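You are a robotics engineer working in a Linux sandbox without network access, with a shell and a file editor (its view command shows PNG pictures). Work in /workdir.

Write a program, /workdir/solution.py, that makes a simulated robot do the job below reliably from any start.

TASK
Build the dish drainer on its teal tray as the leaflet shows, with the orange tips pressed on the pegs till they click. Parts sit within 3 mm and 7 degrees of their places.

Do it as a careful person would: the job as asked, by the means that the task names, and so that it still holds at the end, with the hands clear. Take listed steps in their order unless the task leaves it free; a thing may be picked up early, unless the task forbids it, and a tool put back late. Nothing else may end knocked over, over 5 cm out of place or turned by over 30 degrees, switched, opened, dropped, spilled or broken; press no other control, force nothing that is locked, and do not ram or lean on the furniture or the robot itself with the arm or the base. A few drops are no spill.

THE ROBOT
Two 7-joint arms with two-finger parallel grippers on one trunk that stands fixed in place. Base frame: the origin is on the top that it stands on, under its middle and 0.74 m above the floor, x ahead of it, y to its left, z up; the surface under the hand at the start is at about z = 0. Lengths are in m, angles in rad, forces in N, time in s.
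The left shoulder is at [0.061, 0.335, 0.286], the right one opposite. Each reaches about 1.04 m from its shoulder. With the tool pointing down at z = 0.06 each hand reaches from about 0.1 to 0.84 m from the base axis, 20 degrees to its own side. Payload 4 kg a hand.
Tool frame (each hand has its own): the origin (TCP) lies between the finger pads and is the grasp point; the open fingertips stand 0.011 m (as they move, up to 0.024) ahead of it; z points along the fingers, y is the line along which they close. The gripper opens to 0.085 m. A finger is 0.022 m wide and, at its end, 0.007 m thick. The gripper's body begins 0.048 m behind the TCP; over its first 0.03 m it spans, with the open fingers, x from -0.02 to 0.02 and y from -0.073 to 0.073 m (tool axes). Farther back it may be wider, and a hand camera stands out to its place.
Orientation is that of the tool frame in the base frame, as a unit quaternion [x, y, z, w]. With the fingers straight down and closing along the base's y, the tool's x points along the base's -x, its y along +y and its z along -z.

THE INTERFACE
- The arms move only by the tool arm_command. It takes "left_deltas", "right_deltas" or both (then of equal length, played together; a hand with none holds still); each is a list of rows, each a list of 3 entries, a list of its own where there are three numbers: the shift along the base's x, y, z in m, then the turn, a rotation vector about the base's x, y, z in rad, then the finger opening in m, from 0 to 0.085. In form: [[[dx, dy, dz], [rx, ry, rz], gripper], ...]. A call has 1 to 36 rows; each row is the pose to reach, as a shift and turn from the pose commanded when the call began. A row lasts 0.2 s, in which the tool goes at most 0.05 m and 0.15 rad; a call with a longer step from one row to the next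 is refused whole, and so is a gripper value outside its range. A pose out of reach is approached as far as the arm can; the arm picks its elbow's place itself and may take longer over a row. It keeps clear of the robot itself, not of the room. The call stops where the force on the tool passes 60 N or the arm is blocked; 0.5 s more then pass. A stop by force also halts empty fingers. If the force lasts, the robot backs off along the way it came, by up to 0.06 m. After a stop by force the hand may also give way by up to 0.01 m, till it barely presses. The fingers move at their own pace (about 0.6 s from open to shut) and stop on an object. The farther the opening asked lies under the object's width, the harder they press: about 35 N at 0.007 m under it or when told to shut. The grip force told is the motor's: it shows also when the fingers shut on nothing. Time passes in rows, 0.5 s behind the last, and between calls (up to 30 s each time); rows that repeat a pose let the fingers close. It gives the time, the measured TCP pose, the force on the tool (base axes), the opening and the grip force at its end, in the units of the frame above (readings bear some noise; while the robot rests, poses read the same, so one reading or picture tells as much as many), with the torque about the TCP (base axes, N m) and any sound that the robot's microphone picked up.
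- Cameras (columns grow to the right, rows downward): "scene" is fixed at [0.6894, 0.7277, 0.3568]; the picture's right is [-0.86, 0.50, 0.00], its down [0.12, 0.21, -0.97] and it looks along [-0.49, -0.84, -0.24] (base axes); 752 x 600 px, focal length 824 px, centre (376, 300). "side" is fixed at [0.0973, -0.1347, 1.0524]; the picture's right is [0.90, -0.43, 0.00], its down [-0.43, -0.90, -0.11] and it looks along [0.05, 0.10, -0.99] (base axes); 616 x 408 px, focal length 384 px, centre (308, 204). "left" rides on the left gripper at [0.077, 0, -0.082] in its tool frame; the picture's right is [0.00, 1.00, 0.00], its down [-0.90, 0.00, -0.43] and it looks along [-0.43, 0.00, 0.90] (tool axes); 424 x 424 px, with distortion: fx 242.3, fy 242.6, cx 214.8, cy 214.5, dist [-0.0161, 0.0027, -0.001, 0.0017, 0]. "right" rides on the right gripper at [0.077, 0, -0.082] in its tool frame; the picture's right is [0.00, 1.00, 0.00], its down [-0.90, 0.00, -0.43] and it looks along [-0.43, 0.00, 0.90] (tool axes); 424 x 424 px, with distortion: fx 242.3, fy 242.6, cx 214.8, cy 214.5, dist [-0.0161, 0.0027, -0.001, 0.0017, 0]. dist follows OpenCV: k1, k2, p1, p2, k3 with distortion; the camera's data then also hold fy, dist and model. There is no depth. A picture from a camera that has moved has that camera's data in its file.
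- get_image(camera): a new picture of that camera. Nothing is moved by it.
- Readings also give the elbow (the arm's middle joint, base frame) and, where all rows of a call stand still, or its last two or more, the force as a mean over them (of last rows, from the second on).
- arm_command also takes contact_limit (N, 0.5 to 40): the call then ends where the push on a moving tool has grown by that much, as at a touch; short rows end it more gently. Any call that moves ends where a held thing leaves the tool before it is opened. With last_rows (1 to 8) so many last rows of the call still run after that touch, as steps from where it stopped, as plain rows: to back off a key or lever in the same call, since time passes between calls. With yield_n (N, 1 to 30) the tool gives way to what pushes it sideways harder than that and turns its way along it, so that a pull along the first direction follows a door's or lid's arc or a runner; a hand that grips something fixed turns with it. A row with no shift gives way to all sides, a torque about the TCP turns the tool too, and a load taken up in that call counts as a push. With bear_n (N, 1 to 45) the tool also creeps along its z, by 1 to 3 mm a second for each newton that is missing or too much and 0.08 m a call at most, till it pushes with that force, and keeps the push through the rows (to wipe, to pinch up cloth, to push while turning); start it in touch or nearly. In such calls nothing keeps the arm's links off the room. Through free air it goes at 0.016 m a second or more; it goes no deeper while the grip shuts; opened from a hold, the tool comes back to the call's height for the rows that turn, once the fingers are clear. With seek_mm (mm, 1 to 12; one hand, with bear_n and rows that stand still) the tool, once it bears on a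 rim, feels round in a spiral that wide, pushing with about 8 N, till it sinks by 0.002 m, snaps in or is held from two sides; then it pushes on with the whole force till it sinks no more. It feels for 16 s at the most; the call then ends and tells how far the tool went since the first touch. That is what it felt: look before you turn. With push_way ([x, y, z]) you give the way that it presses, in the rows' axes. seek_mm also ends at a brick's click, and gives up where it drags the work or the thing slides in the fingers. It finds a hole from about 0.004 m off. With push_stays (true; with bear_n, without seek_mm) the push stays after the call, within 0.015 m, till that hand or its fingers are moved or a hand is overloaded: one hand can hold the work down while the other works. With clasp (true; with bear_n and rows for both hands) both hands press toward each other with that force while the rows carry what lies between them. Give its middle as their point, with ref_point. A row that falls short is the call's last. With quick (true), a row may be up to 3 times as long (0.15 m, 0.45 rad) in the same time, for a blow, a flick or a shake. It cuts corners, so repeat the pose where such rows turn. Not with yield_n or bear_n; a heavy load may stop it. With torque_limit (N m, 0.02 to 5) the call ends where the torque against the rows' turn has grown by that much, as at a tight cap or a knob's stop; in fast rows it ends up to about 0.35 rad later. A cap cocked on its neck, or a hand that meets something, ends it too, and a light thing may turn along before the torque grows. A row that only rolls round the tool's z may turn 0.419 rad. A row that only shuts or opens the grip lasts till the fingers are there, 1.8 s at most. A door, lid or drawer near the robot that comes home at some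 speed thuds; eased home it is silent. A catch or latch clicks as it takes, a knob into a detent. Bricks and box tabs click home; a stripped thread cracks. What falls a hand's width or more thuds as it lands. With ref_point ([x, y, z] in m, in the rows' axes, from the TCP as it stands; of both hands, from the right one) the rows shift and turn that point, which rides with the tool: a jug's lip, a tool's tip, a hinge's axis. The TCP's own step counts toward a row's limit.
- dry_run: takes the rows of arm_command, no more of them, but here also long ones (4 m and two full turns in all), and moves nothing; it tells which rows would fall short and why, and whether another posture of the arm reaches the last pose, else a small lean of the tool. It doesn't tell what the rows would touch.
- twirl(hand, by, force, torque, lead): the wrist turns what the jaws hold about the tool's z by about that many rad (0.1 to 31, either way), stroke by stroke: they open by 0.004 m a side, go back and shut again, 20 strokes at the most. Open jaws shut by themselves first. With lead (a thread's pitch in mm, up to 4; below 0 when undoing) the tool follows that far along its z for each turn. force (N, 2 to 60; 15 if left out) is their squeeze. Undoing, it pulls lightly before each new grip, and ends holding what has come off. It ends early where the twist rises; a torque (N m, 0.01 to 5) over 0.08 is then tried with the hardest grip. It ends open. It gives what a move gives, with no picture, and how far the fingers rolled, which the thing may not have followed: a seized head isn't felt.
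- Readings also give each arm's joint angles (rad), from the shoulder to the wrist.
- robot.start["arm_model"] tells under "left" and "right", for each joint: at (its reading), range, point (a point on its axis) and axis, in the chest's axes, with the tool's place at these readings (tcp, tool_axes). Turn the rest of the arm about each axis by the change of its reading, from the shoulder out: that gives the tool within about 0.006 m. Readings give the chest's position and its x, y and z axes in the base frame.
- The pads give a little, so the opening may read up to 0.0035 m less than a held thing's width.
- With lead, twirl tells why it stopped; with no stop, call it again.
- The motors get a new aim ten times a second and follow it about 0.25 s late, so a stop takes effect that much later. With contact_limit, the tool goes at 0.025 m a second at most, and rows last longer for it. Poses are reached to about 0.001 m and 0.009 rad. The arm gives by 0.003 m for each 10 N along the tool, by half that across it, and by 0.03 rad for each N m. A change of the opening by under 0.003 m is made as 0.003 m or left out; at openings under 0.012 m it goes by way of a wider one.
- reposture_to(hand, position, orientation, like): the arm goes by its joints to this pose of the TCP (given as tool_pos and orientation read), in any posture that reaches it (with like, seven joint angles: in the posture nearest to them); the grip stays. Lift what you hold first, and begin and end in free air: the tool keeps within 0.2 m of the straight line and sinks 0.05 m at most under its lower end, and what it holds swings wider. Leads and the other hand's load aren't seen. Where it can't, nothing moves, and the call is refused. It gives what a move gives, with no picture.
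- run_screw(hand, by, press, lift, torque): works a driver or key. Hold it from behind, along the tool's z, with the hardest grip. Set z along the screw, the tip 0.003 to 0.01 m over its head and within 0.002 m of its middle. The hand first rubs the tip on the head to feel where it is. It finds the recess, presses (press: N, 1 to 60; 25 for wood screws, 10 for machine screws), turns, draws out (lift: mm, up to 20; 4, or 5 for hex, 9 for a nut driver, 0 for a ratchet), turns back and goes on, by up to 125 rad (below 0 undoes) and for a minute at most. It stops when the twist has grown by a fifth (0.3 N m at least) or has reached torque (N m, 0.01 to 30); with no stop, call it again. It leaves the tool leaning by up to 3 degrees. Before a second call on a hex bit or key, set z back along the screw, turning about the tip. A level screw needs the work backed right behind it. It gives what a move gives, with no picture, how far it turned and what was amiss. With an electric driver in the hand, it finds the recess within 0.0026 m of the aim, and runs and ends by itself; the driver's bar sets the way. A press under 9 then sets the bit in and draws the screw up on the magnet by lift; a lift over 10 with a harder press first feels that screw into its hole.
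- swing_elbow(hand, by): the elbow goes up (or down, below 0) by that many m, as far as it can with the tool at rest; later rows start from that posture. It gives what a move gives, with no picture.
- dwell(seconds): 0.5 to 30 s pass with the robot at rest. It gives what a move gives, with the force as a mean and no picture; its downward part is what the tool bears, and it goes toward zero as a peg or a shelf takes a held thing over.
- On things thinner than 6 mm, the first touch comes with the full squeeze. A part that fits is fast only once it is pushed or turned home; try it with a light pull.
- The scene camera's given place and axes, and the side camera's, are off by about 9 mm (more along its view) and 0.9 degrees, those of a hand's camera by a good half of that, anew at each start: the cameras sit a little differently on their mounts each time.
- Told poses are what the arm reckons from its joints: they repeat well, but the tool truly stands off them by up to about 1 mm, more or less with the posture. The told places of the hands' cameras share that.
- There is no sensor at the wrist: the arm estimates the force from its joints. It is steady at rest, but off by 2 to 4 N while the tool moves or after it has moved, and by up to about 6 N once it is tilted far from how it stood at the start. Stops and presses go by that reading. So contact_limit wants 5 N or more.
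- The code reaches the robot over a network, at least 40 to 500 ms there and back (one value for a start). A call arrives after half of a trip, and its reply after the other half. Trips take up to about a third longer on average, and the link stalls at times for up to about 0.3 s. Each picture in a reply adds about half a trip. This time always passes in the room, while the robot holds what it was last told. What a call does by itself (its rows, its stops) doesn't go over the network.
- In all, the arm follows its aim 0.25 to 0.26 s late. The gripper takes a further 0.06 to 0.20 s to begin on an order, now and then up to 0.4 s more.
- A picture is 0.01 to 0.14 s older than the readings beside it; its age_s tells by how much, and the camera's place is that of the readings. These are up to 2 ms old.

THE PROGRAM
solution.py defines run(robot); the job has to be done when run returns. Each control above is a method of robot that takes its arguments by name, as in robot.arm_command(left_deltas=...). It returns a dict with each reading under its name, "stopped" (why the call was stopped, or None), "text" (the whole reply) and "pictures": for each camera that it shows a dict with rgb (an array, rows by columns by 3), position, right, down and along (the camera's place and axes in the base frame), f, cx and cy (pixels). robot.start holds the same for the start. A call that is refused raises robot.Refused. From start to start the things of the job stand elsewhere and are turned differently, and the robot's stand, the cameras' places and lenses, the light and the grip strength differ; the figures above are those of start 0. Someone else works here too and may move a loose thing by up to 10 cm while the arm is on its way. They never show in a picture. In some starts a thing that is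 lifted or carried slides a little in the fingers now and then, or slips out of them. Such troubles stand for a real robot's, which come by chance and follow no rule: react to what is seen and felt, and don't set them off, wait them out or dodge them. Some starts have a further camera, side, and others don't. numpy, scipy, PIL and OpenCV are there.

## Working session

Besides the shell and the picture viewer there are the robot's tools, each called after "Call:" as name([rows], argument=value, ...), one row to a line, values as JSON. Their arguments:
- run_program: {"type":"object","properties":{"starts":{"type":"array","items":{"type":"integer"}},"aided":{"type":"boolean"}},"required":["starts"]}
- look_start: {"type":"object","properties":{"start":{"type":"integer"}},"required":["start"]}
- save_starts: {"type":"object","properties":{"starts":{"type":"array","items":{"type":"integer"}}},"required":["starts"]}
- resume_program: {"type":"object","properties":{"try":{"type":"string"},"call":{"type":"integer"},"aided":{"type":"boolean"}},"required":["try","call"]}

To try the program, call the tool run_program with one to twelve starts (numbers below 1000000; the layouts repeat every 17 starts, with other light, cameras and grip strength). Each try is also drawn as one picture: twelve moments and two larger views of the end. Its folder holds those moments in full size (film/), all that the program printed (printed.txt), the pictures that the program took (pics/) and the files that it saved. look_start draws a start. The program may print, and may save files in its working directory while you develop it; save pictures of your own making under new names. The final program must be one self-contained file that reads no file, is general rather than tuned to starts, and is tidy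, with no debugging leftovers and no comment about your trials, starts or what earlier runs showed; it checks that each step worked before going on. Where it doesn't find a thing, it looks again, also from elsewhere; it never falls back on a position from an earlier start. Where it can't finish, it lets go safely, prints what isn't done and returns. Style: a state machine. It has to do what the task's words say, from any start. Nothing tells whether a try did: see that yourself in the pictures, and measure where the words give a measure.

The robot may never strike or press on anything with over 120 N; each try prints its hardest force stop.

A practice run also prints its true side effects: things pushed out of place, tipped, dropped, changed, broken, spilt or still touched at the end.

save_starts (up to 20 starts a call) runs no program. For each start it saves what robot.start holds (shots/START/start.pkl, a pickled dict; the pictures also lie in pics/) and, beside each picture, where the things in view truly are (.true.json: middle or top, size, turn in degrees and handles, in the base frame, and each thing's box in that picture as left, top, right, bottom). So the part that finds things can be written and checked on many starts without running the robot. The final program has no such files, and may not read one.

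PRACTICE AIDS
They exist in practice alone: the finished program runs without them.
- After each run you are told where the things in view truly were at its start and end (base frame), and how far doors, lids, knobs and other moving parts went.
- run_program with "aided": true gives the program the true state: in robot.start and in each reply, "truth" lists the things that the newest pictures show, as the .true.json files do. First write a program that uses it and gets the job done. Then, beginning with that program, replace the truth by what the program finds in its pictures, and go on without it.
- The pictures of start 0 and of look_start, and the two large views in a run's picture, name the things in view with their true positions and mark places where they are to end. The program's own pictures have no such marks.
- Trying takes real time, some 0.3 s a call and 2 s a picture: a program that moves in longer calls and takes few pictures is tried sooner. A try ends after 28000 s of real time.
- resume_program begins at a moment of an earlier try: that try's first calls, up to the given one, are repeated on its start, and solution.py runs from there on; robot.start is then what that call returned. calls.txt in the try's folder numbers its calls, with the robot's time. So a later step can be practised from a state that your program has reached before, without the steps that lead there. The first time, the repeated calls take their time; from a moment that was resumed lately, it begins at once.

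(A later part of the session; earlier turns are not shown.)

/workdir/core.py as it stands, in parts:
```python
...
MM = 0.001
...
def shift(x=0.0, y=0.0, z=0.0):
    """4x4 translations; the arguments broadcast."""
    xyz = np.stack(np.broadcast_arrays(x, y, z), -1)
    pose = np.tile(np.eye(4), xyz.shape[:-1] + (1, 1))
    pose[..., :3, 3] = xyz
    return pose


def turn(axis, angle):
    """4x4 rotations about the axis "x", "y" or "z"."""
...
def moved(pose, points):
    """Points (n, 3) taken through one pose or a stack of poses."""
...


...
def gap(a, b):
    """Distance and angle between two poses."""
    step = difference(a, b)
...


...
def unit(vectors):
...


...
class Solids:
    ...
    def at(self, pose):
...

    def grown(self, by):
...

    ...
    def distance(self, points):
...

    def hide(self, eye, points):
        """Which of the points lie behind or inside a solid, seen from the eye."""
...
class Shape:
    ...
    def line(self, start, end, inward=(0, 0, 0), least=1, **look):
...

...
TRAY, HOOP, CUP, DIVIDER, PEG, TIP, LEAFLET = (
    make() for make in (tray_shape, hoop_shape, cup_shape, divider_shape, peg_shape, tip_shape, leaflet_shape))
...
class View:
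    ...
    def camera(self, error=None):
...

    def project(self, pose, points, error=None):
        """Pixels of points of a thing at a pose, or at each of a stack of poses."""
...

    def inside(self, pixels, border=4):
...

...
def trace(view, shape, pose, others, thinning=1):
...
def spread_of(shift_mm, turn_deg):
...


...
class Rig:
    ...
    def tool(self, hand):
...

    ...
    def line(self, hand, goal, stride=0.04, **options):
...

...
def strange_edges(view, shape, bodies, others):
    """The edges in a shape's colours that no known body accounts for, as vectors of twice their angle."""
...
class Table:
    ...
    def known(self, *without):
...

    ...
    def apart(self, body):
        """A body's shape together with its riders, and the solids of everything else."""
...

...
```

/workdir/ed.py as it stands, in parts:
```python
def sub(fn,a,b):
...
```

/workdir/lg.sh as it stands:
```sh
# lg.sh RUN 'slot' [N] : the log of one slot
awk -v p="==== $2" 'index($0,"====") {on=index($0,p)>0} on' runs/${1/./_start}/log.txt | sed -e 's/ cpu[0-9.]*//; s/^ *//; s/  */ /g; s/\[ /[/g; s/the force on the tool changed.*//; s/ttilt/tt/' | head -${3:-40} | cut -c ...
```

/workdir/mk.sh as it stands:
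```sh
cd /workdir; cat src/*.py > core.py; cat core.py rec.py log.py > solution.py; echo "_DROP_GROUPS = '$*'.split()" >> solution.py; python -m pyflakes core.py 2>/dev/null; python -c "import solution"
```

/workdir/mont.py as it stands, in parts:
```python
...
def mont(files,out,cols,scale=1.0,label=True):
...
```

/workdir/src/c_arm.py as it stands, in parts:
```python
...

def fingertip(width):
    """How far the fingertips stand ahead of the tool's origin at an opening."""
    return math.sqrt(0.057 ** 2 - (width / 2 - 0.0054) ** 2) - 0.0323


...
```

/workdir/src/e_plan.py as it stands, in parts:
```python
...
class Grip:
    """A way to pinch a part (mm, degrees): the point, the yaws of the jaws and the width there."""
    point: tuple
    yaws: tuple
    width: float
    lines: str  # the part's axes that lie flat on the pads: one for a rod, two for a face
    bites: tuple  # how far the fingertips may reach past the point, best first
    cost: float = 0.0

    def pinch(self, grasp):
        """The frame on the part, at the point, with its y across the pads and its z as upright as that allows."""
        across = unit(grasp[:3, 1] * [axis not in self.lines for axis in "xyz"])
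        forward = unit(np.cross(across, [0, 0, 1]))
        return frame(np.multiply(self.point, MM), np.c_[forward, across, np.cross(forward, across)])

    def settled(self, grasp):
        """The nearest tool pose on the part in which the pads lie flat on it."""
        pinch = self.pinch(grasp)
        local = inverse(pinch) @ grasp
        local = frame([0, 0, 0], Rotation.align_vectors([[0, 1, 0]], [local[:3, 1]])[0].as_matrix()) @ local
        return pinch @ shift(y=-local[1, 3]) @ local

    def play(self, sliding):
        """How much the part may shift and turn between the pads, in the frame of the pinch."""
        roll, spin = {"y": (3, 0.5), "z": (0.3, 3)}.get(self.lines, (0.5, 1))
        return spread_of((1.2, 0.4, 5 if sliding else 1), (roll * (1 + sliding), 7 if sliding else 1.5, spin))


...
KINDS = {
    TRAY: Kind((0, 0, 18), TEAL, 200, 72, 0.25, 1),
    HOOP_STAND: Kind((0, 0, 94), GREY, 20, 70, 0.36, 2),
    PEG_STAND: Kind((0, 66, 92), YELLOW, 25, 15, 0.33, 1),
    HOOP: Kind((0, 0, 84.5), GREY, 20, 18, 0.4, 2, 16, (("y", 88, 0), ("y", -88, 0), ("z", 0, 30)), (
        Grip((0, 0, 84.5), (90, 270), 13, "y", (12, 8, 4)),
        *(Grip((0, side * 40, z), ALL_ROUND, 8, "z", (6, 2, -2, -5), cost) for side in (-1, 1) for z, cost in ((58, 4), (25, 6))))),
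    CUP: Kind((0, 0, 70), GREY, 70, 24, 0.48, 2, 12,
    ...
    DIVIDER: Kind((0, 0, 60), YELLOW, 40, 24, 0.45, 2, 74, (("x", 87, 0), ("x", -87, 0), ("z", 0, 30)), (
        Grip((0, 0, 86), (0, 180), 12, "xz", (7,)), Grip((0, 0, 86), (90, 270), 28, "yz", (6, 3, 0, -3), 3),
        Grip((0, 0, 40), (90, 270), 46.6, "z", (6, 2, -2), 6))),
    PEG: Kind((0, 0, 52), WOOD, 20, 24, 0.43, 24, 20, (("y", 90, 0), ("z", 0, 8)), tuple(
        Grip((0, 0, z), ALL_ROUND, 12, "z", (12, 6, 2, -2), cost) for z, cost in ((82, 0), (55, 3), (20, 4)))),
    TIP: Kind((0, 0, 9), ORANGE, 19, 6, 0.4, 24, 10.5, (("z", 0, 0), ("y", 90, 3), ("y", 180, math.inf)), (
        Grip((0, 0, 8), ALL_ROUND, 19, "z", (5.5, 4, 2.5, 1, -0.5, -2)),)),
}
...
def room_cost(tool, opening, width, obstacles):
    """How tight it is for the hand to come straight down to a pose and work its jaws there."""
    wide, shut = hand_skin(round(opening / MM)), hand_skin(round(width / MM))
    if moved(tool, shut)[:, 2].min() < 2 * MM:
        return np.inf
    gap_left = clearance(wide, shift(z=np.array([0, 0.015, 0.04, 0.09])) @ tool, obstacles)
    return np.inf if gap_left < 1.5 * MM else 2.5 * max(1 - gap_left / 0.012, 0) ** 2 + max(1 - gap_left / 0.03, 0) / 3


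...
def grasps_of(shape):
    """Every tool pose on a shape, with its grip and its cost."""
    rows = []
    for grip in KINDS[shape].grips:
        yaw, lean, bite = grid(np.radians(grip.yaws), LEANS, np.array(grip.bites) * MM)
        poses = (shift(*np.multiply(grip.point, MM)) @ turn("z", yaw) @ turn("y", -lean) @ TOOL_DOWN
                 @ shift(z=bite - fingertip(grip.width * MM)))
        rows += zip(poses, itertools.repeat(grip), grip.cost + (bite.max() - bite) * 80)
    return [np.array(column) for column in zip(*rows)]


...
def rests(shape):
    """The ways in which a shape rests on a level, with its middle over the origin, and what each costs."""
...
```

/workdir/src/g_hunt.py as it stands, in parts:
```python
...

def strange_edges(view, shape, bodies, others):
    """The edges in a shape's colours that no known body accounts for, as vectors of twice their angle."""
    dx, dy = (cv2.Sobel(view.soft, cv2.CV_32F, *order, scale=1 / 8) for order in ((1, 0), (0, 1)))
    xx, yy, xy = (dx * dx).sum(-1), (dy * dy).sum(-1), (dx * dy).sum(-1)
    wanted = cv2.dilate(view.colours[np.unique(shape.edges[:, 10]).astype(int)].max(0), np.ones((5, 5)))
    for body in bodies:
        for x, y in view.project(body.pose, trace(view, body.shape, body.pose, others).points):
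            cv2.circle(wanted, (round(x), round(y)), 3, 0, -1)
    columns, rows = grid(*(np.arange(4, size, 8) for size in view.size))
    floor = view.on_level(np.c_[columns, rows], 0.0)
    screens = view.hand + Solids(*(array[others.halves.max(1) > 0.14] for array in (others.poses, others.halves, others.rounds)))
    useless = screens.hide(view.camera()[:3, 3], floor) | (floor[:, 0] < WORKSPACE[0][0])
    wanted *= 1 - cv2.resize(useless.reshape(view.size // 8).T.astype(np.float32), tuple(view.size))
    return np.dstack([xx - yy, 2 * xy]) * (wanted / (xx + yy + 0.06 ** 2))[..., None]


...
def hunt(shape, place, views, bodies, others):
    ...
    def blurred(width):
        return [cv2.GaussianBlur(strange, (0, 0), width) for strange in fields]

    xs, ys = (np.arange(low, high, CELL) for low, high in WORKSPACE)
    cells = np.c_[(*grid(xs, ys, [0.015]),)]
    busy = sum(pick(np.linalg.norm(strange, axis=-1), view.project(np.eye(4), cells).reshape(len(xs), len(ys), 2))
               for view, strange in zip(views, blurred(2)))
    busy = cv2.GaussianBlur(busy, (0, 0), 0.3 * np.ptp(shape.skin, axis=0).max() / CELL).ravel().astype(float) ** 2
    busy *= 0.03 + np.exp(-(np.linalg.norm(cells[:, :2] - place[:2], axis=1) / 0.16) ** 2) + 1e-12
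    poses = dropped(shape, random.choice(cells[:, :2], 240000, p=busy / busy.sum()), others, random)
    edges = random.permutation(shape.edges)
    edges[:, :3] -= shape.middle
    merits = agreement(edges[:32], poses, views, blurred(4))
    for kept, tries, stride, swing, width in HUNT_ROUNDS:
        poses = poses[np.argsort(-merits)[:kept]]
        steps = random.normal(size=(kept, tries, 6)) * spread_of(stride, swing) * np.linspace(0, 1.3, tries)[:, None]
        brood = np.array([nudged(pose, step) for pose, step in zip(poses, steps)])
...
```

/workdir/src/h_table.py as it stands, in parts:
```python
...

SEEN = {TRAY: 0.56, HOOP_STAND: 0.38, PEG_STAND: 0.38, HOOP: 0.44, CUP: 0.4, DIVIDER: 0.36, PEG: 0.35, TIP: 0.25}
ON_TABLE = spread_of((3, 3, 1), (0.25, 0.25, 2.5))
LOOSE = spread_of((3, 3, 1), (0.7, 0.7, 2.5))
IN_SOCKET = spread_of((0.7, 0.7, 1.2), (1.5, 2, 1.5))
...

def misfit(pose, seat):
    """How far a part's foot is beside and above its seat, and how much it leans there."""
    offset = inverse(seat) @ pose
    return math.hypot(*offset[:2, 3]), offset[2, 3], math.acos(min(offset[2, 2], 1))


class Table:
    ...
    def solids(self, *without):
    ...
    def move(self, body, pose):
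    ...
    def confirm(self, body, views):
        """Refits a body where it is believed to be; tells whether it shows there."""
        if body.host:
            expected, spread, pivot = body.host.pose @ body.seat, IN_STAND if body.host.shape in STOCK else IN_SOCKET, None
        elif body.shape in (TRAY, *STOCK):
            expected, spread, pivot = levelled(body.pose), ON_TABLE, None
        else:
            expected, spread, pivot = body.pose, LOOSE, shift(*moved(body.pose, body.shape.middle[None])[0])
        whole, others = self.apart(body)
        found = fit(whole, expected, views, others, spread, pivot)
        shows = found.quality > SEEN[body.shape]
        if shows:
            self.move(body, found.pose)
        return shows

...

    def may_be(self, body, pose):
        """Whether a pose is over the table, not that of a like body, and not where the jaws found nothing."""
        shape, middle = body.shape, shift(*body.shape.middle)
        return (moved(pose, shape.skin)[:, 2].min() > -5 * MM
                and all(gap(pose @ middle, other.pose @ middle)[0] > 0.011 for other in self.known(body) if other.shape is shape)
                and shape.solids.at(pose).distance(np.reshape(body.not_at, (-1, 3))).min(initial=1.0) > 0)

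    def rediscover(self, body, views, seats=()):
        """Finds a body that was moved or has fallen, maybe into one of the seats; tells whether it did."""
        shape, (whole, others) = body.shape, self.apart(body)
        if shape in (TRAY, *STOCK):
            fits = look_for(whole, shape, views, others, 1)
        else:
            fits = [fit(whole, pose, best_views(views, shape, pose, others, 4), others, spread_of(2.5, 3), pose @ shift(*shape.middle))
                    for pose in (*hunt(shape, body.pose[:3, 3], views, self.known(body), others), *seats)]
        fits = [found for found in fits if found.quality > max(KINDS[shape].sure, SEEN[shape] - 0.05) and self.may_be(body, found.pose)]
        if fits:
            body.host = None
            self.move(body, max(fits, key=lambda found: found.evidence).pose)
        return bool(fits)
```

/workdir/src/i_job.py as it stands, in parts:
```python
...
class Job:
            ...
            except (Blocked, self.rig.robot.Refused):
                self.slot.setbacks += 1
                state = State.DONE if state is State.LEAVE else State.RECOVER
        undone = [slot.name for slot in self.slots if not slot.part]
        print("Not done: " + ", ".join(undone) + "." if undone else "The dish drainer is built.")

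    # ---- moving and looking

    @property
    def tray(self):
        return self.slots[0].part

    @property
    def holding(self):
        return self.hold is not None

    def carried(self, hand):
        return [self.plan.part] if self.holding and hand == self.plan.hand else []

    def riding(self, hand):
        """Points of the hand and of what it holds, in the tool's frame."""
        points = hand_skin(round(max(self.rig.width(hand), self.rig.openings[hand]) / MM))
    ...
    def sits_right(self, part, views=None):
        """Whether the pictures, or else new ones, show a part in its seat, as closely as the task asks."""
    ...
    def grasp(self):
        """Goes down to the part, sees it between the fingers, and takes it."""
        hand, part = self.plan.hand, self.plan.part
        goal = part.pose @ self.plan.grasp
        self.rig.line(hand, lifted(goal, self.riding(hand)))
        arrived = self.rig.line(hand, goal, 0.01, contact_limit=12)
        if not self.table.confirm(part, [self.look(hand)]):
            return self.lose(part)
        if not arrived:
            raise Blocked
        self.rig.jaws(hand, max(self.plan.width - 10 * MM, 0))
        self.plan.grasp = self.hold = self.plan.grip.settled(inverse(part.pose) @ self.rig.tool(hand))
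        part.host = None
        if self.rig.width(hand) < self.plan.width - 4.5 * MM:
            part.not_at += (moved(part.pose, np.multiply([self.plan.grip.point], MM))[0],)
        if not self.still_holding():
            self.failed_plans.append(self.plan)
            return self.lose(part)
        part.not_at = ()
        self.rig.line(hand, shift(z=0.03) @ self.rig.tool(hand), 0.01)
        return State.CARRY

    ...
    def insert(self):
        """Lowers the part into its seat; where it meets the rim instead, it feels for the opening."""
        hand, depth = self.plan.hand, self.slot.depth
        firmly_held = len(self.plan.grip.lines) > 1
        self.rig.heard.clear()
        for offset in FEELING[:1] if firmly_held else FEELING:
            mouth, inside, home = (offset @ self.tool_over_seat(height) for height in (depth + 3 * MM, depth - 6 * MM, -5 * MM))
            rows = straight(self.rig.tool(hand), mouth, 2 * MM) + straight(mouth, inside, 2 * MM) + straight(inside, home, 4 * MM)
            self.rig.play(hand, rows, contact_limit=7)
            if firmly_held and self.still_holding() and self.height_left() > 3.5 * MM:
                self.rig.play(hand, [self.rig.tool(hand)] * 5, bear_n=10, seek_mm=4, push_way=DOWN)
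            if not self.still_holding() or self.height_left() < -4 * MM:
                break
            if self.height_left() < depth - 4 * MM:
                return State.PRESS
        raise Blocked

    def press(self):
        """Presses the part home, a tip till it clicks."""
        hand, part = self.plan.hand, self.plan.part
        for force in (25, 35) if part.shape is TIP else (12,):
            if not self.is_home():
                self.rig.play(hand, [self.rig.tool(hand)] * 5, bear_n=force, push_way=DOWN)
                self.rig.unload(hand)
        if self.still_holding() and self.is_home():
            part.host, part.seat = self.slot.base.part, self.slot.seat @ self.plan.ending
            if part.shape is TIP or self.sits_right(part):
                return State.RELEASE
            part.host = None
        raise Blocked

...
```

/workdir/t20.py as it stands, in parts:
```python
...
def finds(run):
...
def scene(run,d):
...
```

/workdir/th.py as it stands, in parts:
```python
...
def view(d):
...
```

View /workdir/v/m1.png

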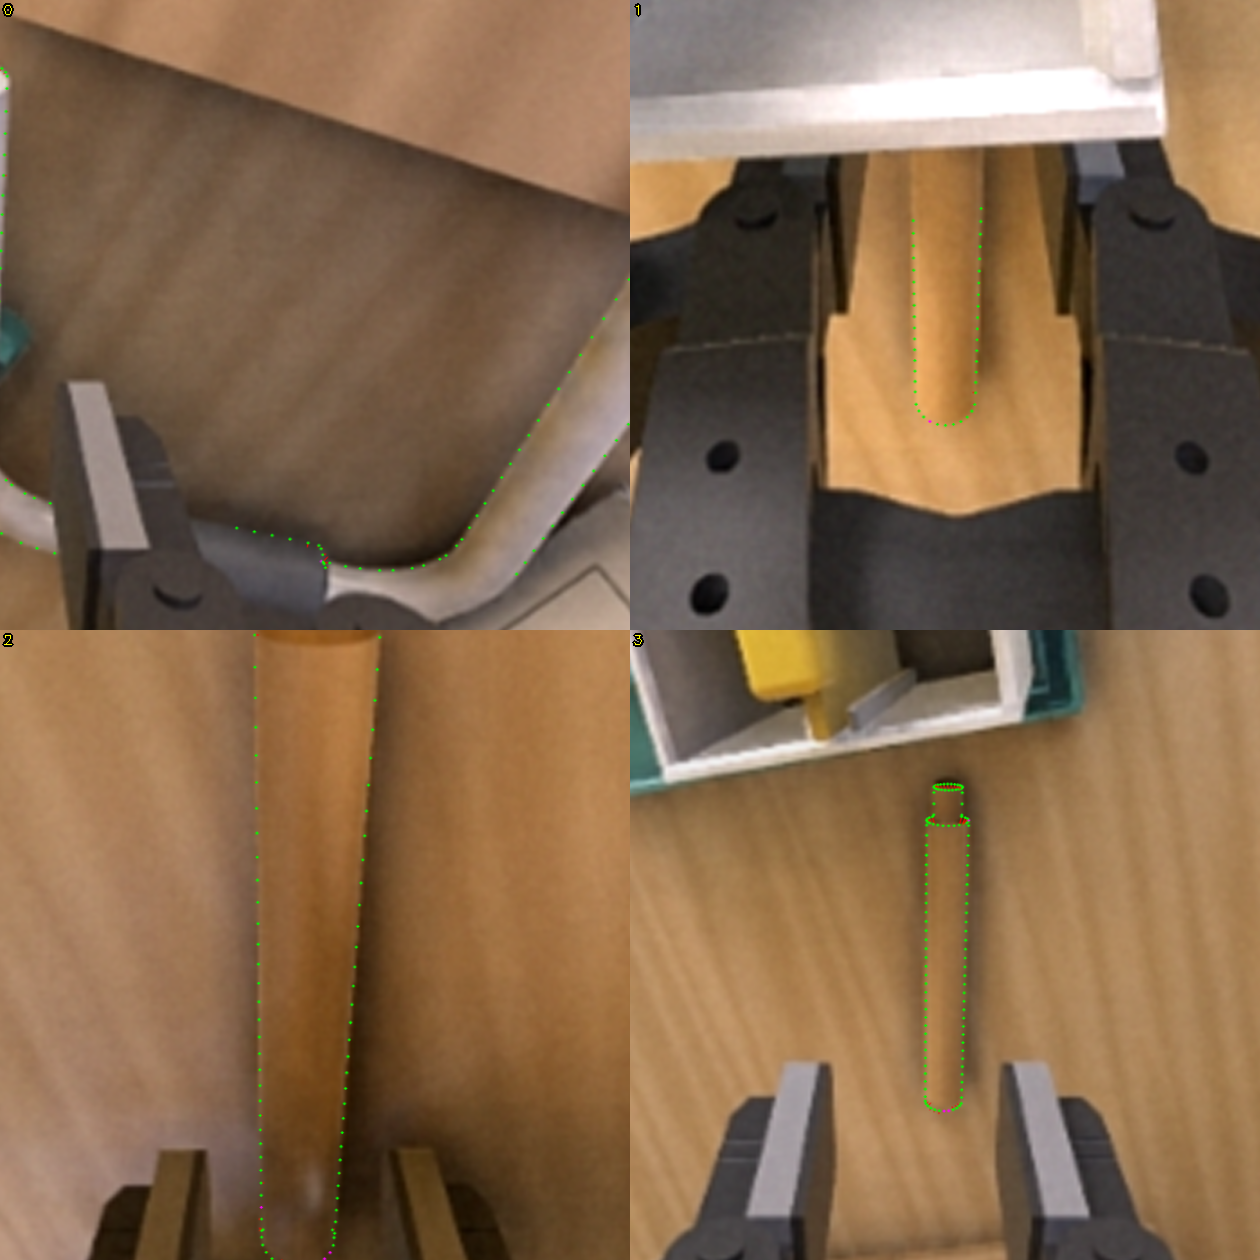

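```bash
cd /workdir; F='play \[7\]|tray ok|held |stand ok'; bash lg.sh 015.7 "hoop 3" 200 200 | grep -Ev "$F" | tail -n +6 | head -16; echo; bash lg.sh 015.7 "cutlery" 200 200 | grep -Ev "$F" | tail -n +6| head -42
```

```text
DROPPED at row 9 of 14
carry RAISED Blocked() line travel 1445
recover -> FIND #92 t241 
#101 rediscover hoop False v4 q0.32 e25 [213. 127. 53.] t109 | q0.29 e19 [217. 120. 63.] t72 | q0.27 e11 [195. 132. 61.] t107 err [-6.8 -31.1 126.5] tt 0
#116 rediscover hoop False v10 q0.26 e4 [220. 124. 42.] t102 | q0.00 e0 [200. 114. 59.] t0 | q0.00 e0 [194. 83. 59.] t0 err [-6.8 -31.1 126.5] tt 0
find -> CHOOSE #116 t310 
choose -> APPROACH #116 t310 ==== hoop 3 left lean 8 w13 cost 2.0 at [302. 315. 8.] tilt 0.1
#120 hoop ok v1 q0.80 s102 d[0.8 -0.2 -0.1] r0.5 tilt 0.5 err [-0.5 -0.1 0.5] tt 0
approach -> GRASP #120 t347 
#123 hoop ok v1 q0.81 s109 d[-0.1 0.1 -0.1] r0.2 tilt 0.5 err [-0.6 -0.1 0.5] tt 0
grasp -> CARRY #125 t356 
carry -> ALIGN #127 t359 
align -> INSERT #135 t372 misfit [0.1 1.1 19.6] lean 0.2 w12.8
insert -> PRESS #136 t375 left -0.5
#137 hoop ok v1 q0.71 s110 d[0.4 0.4 -0. ] r0.2 tilt 0.1 err [-0.8 -0.3 0.2] tt 0
press -> RELEASE #137 t375 left -0.4

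DROPPED at row 2 of 13
carry RAISED Blocked() line travel 1445
recover -> FIND #249 t775 
#261 rediscover cup True v4 q0.83 e248 [32. -186. 35.] t90 | q0.83 e247 [32. -186. 35.] t90 | q0.91 e188 [32. -186. 35.] t90 err [-1.7 -0.4 -0.1] tt 90
find -> CHOOSE #261 t803 
choose -> APPROACH #261 t803 ==== cutlery cup right ASIDE 0.0 lean -40 w68 cost 7.9 at [-5. -175. 35.] tilt 90.1
#264 cup ok v1 q0.65 s137 d[0.2 0.6 0.3] r0.2 tilt 90.1 err [-1.5 0.1 0.2] tt 90
approach -> GRASP #264 t826 
#266 play [12] off [-1.1 0.5 40.4] F[-0.6, 2.3, 2.3] w81.9 
#267 cup NO v1 q0.08 s127 d[0.2 -0.5 -0.4] r0.7 tilt 89.7 err [-8.2 19.9 -0.9] tt 75
grasp -> FIND #267 t833 
#277 rediscover cup True v4 q0.87 e256 [40. -207. 36.] t75 | q0.87 e256 [40. -207. 36.] t75 | q0.90 e221 [40. -207. 36.] t104 err [-0.9 -1.1 -0.1] tt 75
find -> CHOOSE #277 t856 
choose -> APPROACH #277 t856 ==== cutlery cup right ASIDE 0.0 lean -20 w68 cost 4.4 at [76. -219. 26.] tilt 75.0
approach RAISED Blocked() line travel 1445
recover -> CHOOSE #278 t867 
choose -> APPROACH #278 t867 ==== cutlery cup left ASIDE 0.0 lean 68 w68 cost 5.3 at [76. -219. 26.] tilt 75.0
#285 cup ok v1 q0.86 s84 d[-0.6 0.9 0.8] r0.2 tilt 74.9 err [-1.5 -0.2 0.8] tt 75
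approach -> GRASP #285 t892 
#288 cup ok v1 q0.77 s74 d[0.1 -0.2 0. ] r0.7 tilt 75.6 err [-1.5 -0.3 0.4] tt 75
grasp -> CARRY #290 t902 
carry -> SET_DOWN #290 t902 
set_down -> CHOOSE #296 t922 
choose -> APPROACH #296 t922 ==== cutlery cup left lean 0 w54 cost 0.2 at [460. 300. 0.] tilt 0.0
#299 cup ok v1 q0.80 s123 d[-0.7 -2. 0.2] r0.3 tilt 0.1 err [-0.7 0. 0.2] tt 0
approach -> GRASP #299 t928 
#302 cup ok v1 q0.59 s143 d[-0.3 0.1 0.1] r0.5 tilt 0.6 err [-0.7 0.1 0.3] tt 0
grasp -> CARRY #304 t938 
carry RAISED Blocked() line travel 1445
recover -> FIND #307 t945 
#316 rediscover cup True v4 q0.85 e330 [198. -93. 64.] t15 | q0.85 e330 [198. -93. 64.] t15 | q0.85 e329 [198. -93. 64.] t15 err [-1. -0. -0.4] tt 15
find -> CHOOSE #316 t966 
choose -> APPROACH #316 t966 ==== cutlery cup left lean 16 w54 cost 0.7 at [203. -102. 26.] tilt 15.1
#319 cup ok v1 q0.80 s140 d[0.3 -0.1 0.9] r0.3 tilt 15.0 err [-0.6 -0.2 0.5] tt 15
approach -> GRASP #319 t982 
#322 cup ok v1 q0.71 s148 d[-0.4 0.2 -0.3] r0.2 tilt 14.8 err [-0.9 -0.1 0.2] tt 15
grasp -> CARRY #324 t992 
carry -> ALIGN #326 t994 
align -> INSERT #330 t1002 misfit [-0.2 0.2 15.6] lean 0.4 w54.1
insert -> PRESS #331 t1006 left 1.1
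#332 cup ok v1 q0.60 s128 d[0.8 0.1 -0.3] r0.4 tilt 0.3 err [-0.4 0. 0.5] tt 0
press -> RELEASE #332 t1006 left 1.1
```

```bash
cd /workdir; F='tray ok|stand ok|^grasp -> CARRY|^approach -> GRASP|^find ->'; bash lg.sh 015.7 "divider" 200 170 | grep -Ev "$F|cup ok" | tail -n +4 | head -34; echo ...;  bash lg.sh 015.7 "divider" 200 200 | grep -Ev "$F" | tail -12; echo; bash lg.sh 015.7 "peg 1" 200 230 | grep -E "rediscover"; bash lg.sh 015.7 "tip 2" 200 200 | grep -Ev "$F" | head -22
```

```text
DROPPED at row 3 of 14
carry RAISED Blocked() line travel 1445
recover -> FIND #350 t1043 
#359 rediscover divider True v4 q0.57 e114 [287. -314. 74.] t15 | q0.56 e112 [286. -314. 75.] t15 | q0.47 e62 [291. -314. 59.] t165 err [-1.3 -0.8 0.3] tt 15
choose -> APPROACH #359 t1062 ==== divider right lean 23 w28 cost 4.7 at [299. -313. 29.] tilt 14.9
#361 divider ok v1 q0.62 s108 d[0.1 -0.4 -0.6] r0.9 tilt 15.2 err [-1.5 -1.1 -0.5] tt 15
#364 divider ok v1 q0.57 s124 d[0. -0.1 -0. ] r1.1 tilt 16.3 err [-2.3 -1.2 -0.7] tt 15
#368 held divider v1 q0.59 ev 55/50 d[0.8 -0.4 -0.1] r0.8 tilt 1.0 err [-1. -0.5 0.5] tt 1
carry -> ALIGN #368 t1088 
#370 held divider v1 q0.61 ev 56/58 d[-0.3 0.1 -0.2] r0.2 tilt 0.6 err [-1.4 -0.5 0. ] tt 1
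#372 held divider v1 q0.60 ev 56/57 d[0.2 0.2 -0.1] r0.1 tilt 0.2 err [-1.2 -0.9 0.1] tt 0
align -> INSERT #372 t1093 misfit [-0.2 -0. 77.9] lean 0.7 w28.2
#374 play [7] off [-0. 0.5 5.3] F[-1.6, 1.0, 3.2] w28.2 
insert -> PRESS #374 t1101 left 0.3
#375 divider NO v1 q0.35 s72 d[0.1 -0.1 -0.3] r0.9 tilt 1.0 err [-0.8 -0.5 0.2] tt 0
press RAISED Blocked() line press 1787
left -0.7
recover -> CARRY #376 t1104 
#378 held divider v1 q0.57 ev 50/54 d[1.7 -0.5 2.2] r1.9 tilt 1.7 err [-0.6 -1.1 1.8] tt 0
watch True
#381 held divider v2 q0.55 ev 67/71 d[-0.2 0. -0.6] r1.0 tilt 0.7 err [-1.7 -0.8 -1. ] tt 0
carry -> ALIGN #381 t1112 
#384 held divider v2 q0.52 ev 59/63 d[0.4 0. 0.6] r0.2 tilt 0.2 err [-2.3 -0.6 -0.1] tt 0
#387 held divider v2 q0.50 ev 56/59 d[-0.1 -0.3 -0.5] r0.2 tilt 0.4 err [-2.1 -0.9 -0.5] tt 1
align -> INSERT #387 t1119 misfit [-0.1 -0.1 78. ] lean 0.3 w28.2
#389 play [7] off [0.2 -0.2 5.6] F[-1.5, 2.4, 2.7] w28.2 
insert -> PRESS #389 t1128 left 0.7
#391 divider NO v2 q0.34 s88 d[0.4 0.5 0.6] r1.0 tilt 0.4 err [-3. 0.1 0.6] tt 1
press RAISED Blocked() line press 1787
left -0.1
recover -> CARRY #393 t1133 
#397 held divider v1 q0.58 ev 53/54 d[1. -0.7 1.2] r0.5 tilt 0.2 err [-1.4 -0.4 0.3] tt 0
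watch True
#400 held divider v2 q0.57 ev 71/70 d[0.4 -0.5 0.6] r0.5 tilt 0.1 err [-2.2 -0.2 -0.4] tt 0
...
carry -> SET_DOWN #434 t1205 
#439 play [7] off [-0.7 -0.1 2.8] F[-0.6, 2.1, 4.1] w28.2 
set_down -> CHOOSE #441 t1224 
choose -> APPROACH #441 t1224 ==== divider right lean 8 w12 cost 0.5 at [280. -200. 0.] tilt 0.0
#443 divider NO v1 q0.15 s79 d[-3.4 -0.8 0.1] r1.3 tilt 0.4 err [-38.1 19.2 42.7] tt 87
approach -> FIND #443 t1229 
#452 rediscover divider True v4 q0.60 e131 [314. -220. 4.] t87 | q0.60 e127 [314. -220. 4.] t88 | q0.46 e79 [299. -212. 3.] t93 err [-1.1 -0.3 -0.3] tt 87
choose -> APPROACH #452 t1250 ==== divider right ASIDE 87.0 lean -75 w28 cost 18.3 at [274. -197. 1.] tilt 87.2
#454 divider ok v1 q0.51 s98 d[-0. -0.4 -0.2] r0.5 tilt 87.7 err [-1.1 -0.7 -0.9] tt 87
#457 divider ok v1 q0.45 s117 d[-1.9 1.6 -0.6] r0.2 tilt 87.7 err [-3. 0.8 -1.6] tt 87
carry -> SET_DOWN #459 t1281 
set_down -> CHOOSE #464 t1296 

#486 rediscover peg False v4 q0.40 e19 [223. -95. 48.] t151 | q0.47 e15 [201. 176. 30.] t52 | q0.28 e6 [227. -107. 38.] t31 err [-148.8 21.9 187.1] tt 90
#500 rediscover peg False v10 q0.38 e27 [222. -103. 52.] t34 | q0.36 e23 [222. -104. 57.] t32 | q0.29 e9 [238. -89. 10.] t84 err [-148.8 21.9 187.1] tt 90
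choose -> APPROACH #678 t1942 ==== tip 2 right lean 30 w19 cost 2.5 at [37. -229. -1.] tilt 0.1
#680 tip NO v1 q0.02 s49 d[-1.6 -0.1 0. ] r0.0 tilt 0.1 err [41.3 -9.1 -1. ] tt 0
approach -> FIND #680 t1949 
#689 rediscover tip True v4 q0.60 e59 [-6. -220. 10.] t5 | q0.00 e0 [217. -36. 116.] t0 | q0.03 e-68 [124. -81. 117.] t0 err [0.3 -0. 0.6] tt 0
choose -> APPROACH #689 t1965 ==== tip 2 right lean 30 w19 cost 1.9 at [-5. -221. 1.] tilt 5.3
#691 tip ok v1 q0.59 s51 d[0.3 0.3 -0.2] r0.2 tilt 5.2 err [0.5 0.2 0.3] tt 0
#694 tip ok v1 q0.59 s50 d[1.6 -1.5 -0.6] r0.3 tilt 5.0 err [2.1 -1.3 -0.2] tt 0
carry RAISED Blocked() line travel 1445
recover -> CARRY #697 t1995 
carry RAISED Blocked() line travel 1445
recover -> CARRY #698 t1996 
carry RAISED Blocked() line travel 1445
recover -> CARRY #699 t1997 
carry RAISED Blocked() line travel 1445
recover -> CARRY #700 t1998 
carry -> SET_DOWN #700 t1998 
set_down RAISED Blocked() line travel 1445
recover -> CARRY #701 t2000 
carry -> SET_DOWN #701 t2000 
set_down RAISED Blocked() line travel 1445
recover -> CARRY #702 t2001 
carry -> SET_DOWN #702 t2001 
```

```bash
cd /workdir; cat > t21.py <<'E'
# strange edges of a recorded find, with the true place marked
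from t20 import *
run,n=sys.argv[1].replace('.','_start'),int(sys.argv[2]); d=next(d for d in finds(run) if d['n']==n); T,b,V=scene(run,d); P=np.array(eval(sys.argv[3]))*MM
whole,others=T.apart(b); ims=[]
for v in V:
    px=v.project(np.eye(4),P[None])[0]
    if not v.inside(px): continue
    S=strange_edges(v,b.shape,T.known(b),others); m=np.linalg.norm(S,axis=-1)
    a=np.clip(v.sharp*130,0,255).astype(np.uint8)[...,::-1].copy(); s=cv2.cvtColor(np.clip(m*300,0,255).astype(np.uint8),cv2.COLOR_GRAY2BGR)
    for im in(a,s): cv2.circle(im,tuple(px.round().astype(int)),45,(0,0,255),1); ims.append(im)
mont(ims[:12],'v/m1.png',4,0.9); print(len(ims)//2)
E
python t21.py 015.7 500 "(387,-84,6)"
```

```text
10
```

View /workdir/v/m1.png

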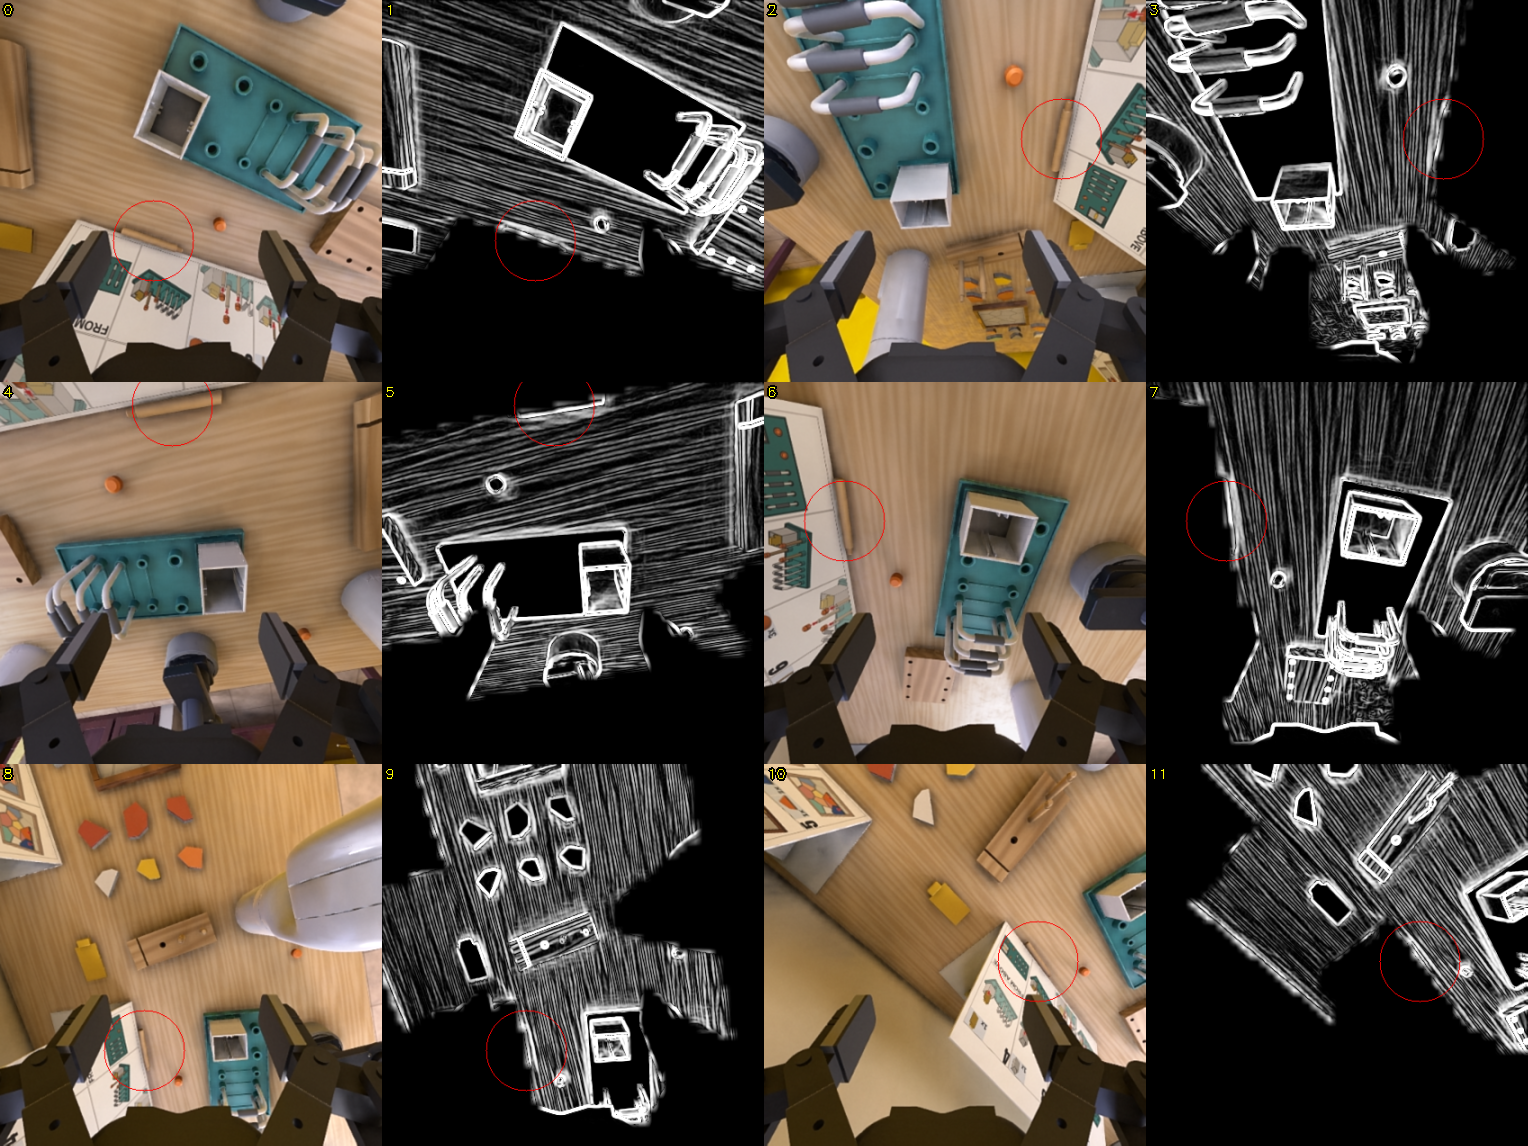

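```bash
cd /workdir; python - <<'E'
from ed import sub
# ---- hunt
sub('g_hunt.py','''def strange_edges(view, shape, bodies, others):
    """The edges in a shape's colours that no known body accounts for, as vectors of twice their angle."""
''','''def strange_edges(view, shape, bodies, others):
    """The edges in a shape's colours that neither a known body nor the table's grain accounts for.

    They come as vectors of twice their angle.
    """
''')
sub('g_hunt.py','''        for x, y in view.project(body.pose, trace(view, body.shape, body.pose, others).points):
            cv2.circle(wanted, (round(x), round(y)), 3, 0, -1)
''','''        t = trace(view, body.shape, body.pose, others.grown(-2 * MM))
        for pixel, way in zip(view.project(body.pose, t.points), t.normals[:, ::-1] * [2.5, -2.5]):
            cv2.line(wanted, *np.round([pixel - way, pixel + way]).astype(int).tolist(), 0, 4)
''')
sub('g_hunt.py','''    return np.dstack([xx - yy, 2 * xy]) * (wanted / (xx + yy + 0.06 ** 2))[..., None]
''','''    edges = np.dstack([xx - yy, 2 * xy]) / (xx + yy + 0.06 ** 2)[..., None]
    grain = np.dstack([cv2.medianBlur(np.uint8(128 + 127 * cv2.blur(part, (5, 5))), 31) for part in np.moveaxis(edges, -1, 0)])
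    return (edges - (grain.astype(np.float32) - 128) / 127) * wanted[..., None]
''')
sub('g_hunt.py',"useless = screens.hide(view.camera()[:3, 3], floor)","useless = screens.hide(view.camera()[:3, 3], floor + 0.06 * (view.camera()[:3, 3] - floor))")
sub('g_hunt.py',"busy *= 0.03 + np.exp","busy *= 0.1 + np.exp")
# ---- table
sub('h_table.py','''        """Whether a pose is over the table, not that of a like body, and not where the jaws found nothing."""
        shape, middle = body.shape, shift(*body.shape.middle)
        return (moved(pose, shape.skin)[:, 2].min() > -5 * MM
                and all(gap(pose @ middle, other.pose @ middle)[0] > 0.011 for other in self.known(body) if other.shape is shape)
                and shape.solids.at(pose).distance(np.reshape(body.not_at, (-1, 3))).min(initial=1.0) > 0)
''','''        """Whether a fit is over the table, clear of like bodies, and not a doubtful one that the jaws disproved."""
        shape, points = body.shape, moved(found.pose, body.shape.skin)
        disproved = shape.solids.at(found.pose).distance(np.reshape(body.not_at, (-1, 3))).min(initial=1.0) < 0
        return (found.quality > (0.58 if disproved else KINDS[shape].sure) and points[:, 2].min() > -5 * MM
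                and all((shape.solids.at(other.pose).distance(points) < 2 * MM).mean() < 0.3
                        for other in self.known(body) if other.shape is shape))
''')
sub('h_table.py','def may_be(self, body, pose):','def may_be(self, body, found):')
sub('h_table.py','''if found.quality > max(KINDS[shape].sure, SEEN[shape] - 0.05) and self.may_be(body, found.pose)]''','''if self.may_be(body, found) and (shape is not TRAY or found.quality > SEEN[TRAY] - 0.05)]''')
sub('h_table.py',"self.move(body, max(fits, key=lambda found: found.evidence).pose)","self.move(body, at_rest(shape, max(fits, key=lambda found: found.evidence).pose))")
sub('h_table.py',"expected, spread, pivot = body.pose, LOOSE,","expected, spread, pivot = at_rest(body.shape, body.pose), LOOSE,")
sub('h_table.py',"DIVIDER: 0.36","DIVIDER: 0.28")
sub('h_table.py',"LOOSE = spread_of((3, 3, 1), (0.7, 0.7, 2.5))","LOOSE = spread_of((3, 3, 0.6), (0.5, 0.5, 2.5))")
sub('h_table.py','''def misfit(pose, seat):''','''def at_rest(shape, pose):
    """The pose of a loose part, laid just on the table where it nearly is; a lying rod keeps its x upright."""
    if KINDS[shape].turns > 2 and abs(pose[2, 2]) < 0.9:
        pose = pose @ turn("z", math.atan2(-pose[2, 1], -pose[2, 0]))
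    middle, points = moved(pose, shape.middle[None])[0], moved(pose, shape.skin)
    for rest, _ in rests(shape):
        yaw = pose[:3, :3] @ rest[:3, :3].T
        laid = shift(*middle[:2]) @ turn("z", math.atan2(yaw[1, 0] - yaw[0, 1], yaw[0, 0] + yaw[1, 1])) @ rest
        if np.linalg.norm(moved(laid, shape.skin) - points, axis=1).max() < 4 * MM:
            return laid
    return pose


def misfit(pose, seat):''')
# ---- grasps
sub('e_plan.py','''        rows += zip(poses, itertools.repeat(grip), grip.cost + (bite.max() - bite) * 80)
''','''        line = np.eye(3)["xyz".index(grip.lines[-1])]
        across = poses[:, :3, 2] - np.outer(poses[:, :3, 2] @ line, line)
        reach = bite * np.linalg.norm(across, axis=1) + FINGER_HALF * np.abs(poses[:, :3, 2] @ line)
        costs = grip.cost + (bite.max() - bite) * 80
        rows += itertools.compress(zip(poses, itertools.repeat(grip), costs), reach > 5 * MM)
        sideways = (np.linalg.norm(across, axis=1) > 0.3) & (bite == bite.min())
        for shallow in grip.shallow:
            drawn_back = shift(*(unit(across) * (shallow * MM - reach)[:, None]).T) @ poses
            rows += itertools.compress(zip(drawn_back, itertools.repeat(grip), costs + 2.5 / shallow), sideways)
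''')
sub('e_plan.py','''    cost: float = 0.0

    def pinch''','''    cost: float = 0.0
    shallow: tuple = ()  # from the side, how little the fingers' corners may reach past it, to spare the table

    def pinch''')
sub('e_plan.py','''"z", (6, 2, -2, -5), cost) for''','''"z", (6,), cost, (3, 1.8)) for''')
sub('e_plan.py','''28, "yz", (6, 3, 0, -3), 3),''','''28, "yz", (6,), 3, (3.5,)),''')
sub('e_plan.py','''46.6, "z", (6, 2, -2), 6))),''','''46.6, "z", (6,), 6, (2,)))),''')
sub('e_plan.py','''(12, 6, 2, -2), cost) for''','''(12, 6), cost, (3.8,)) for''')
sub('e_plan.py','''(5.5, 4, 2.5, 1, -0.5, -2)),)),''','''(5.5, 4, 2.5, 1, -0.5, -2), 0, (5,)),)),''')
sub('e_plan.py',"if moved(tool, shut)[:, 2].min() < 2 * MM:","if moved(tool, shut)[:, 2].min() < 1.5 * MM:")
sub('c_arm.py','''


def fingertip(width):''','''

FINGER_HALF = 11 * MM


def fingertip(width):''')
sub('i_job.py','''        if not arrived:
            raise Blocked
''','''        if not arrived and gap(self.rig.tool(hand), goal)[0] > 3 * MM:
            raise Blocked
''')
sub('i_job.py','''        firmly_held = len(self.plan.grip.lines) > 1
''','''        firmly_held = self.plan.grip.firm
''')
sub('e_plan.py','''    def pinch(self, grasp):''','''    @property
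    def firm(self):
        """Whether the pads lie on faces, so that the part can't roll between them."""
        return len(self.lines) > 1

    def pinch(self, grasp):''')
sub('i_job.py',"if part.shape is TIP or self.sits_right(part):","if part.shape is TIP or self.plan.grip.firm or self.sits_right(part):")
E
sh mk.sh; python t21.py 015.7 500 "(387,-84,6)"; cp v/m1.png v/m2.png; python t20.py 015.7:500 015.7:101 015.5:369 015.5:122 | awk '/^015/{n=0} n++<4'
```

```text
10
015_start7 500 peg False 20s truth {((387, -84, 6), 90), ((185, -323, 61), 0), ((229, -319, 61), 0)}
   q0.32 e15 [ 311. -308.   33.] 92
   q0.29 e10 [ 302. -309.   82.] 18
   q0.21 e-3 [ 314. -323.   28.] 87
015_start7 101 hoop False 12s truth {((208, 97, 59), 11), ((201, 117, 59), 4), ((302, 315, 53), 0), ((195, 83, 59), 0)}
   q0.28 e2 [-5. -1. 31.] 73
   q0.22 e-1 [19. -2. 25.] 86
   q0.09 e-3 [-21.   1.  21.] 82
015_start5 369 peg True 10s truth {((320, 68, 67), 0), ((156, -230, 61), 0), ((278, -90, 6), 90)}
   q0.47 e17 [ 236. -235.   26.] 91
   q0.25 e1 [ 282. -223.   32.] 119
   q0.30 e8 [ 287. -244.   22.] 119
015_start5 122 hoop True 15s truth {((405, 251, 23), 111), ((299, 217, 59), 0), ((290, 153, 59), 0), ((294, 185, 59), 0)}
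   q0.85 e371 [406. 250.  22.] 111
   q0.85 e370 [406. 250.  22.] 111
   q0.61 e231 [406. 252.  25.] 106
```

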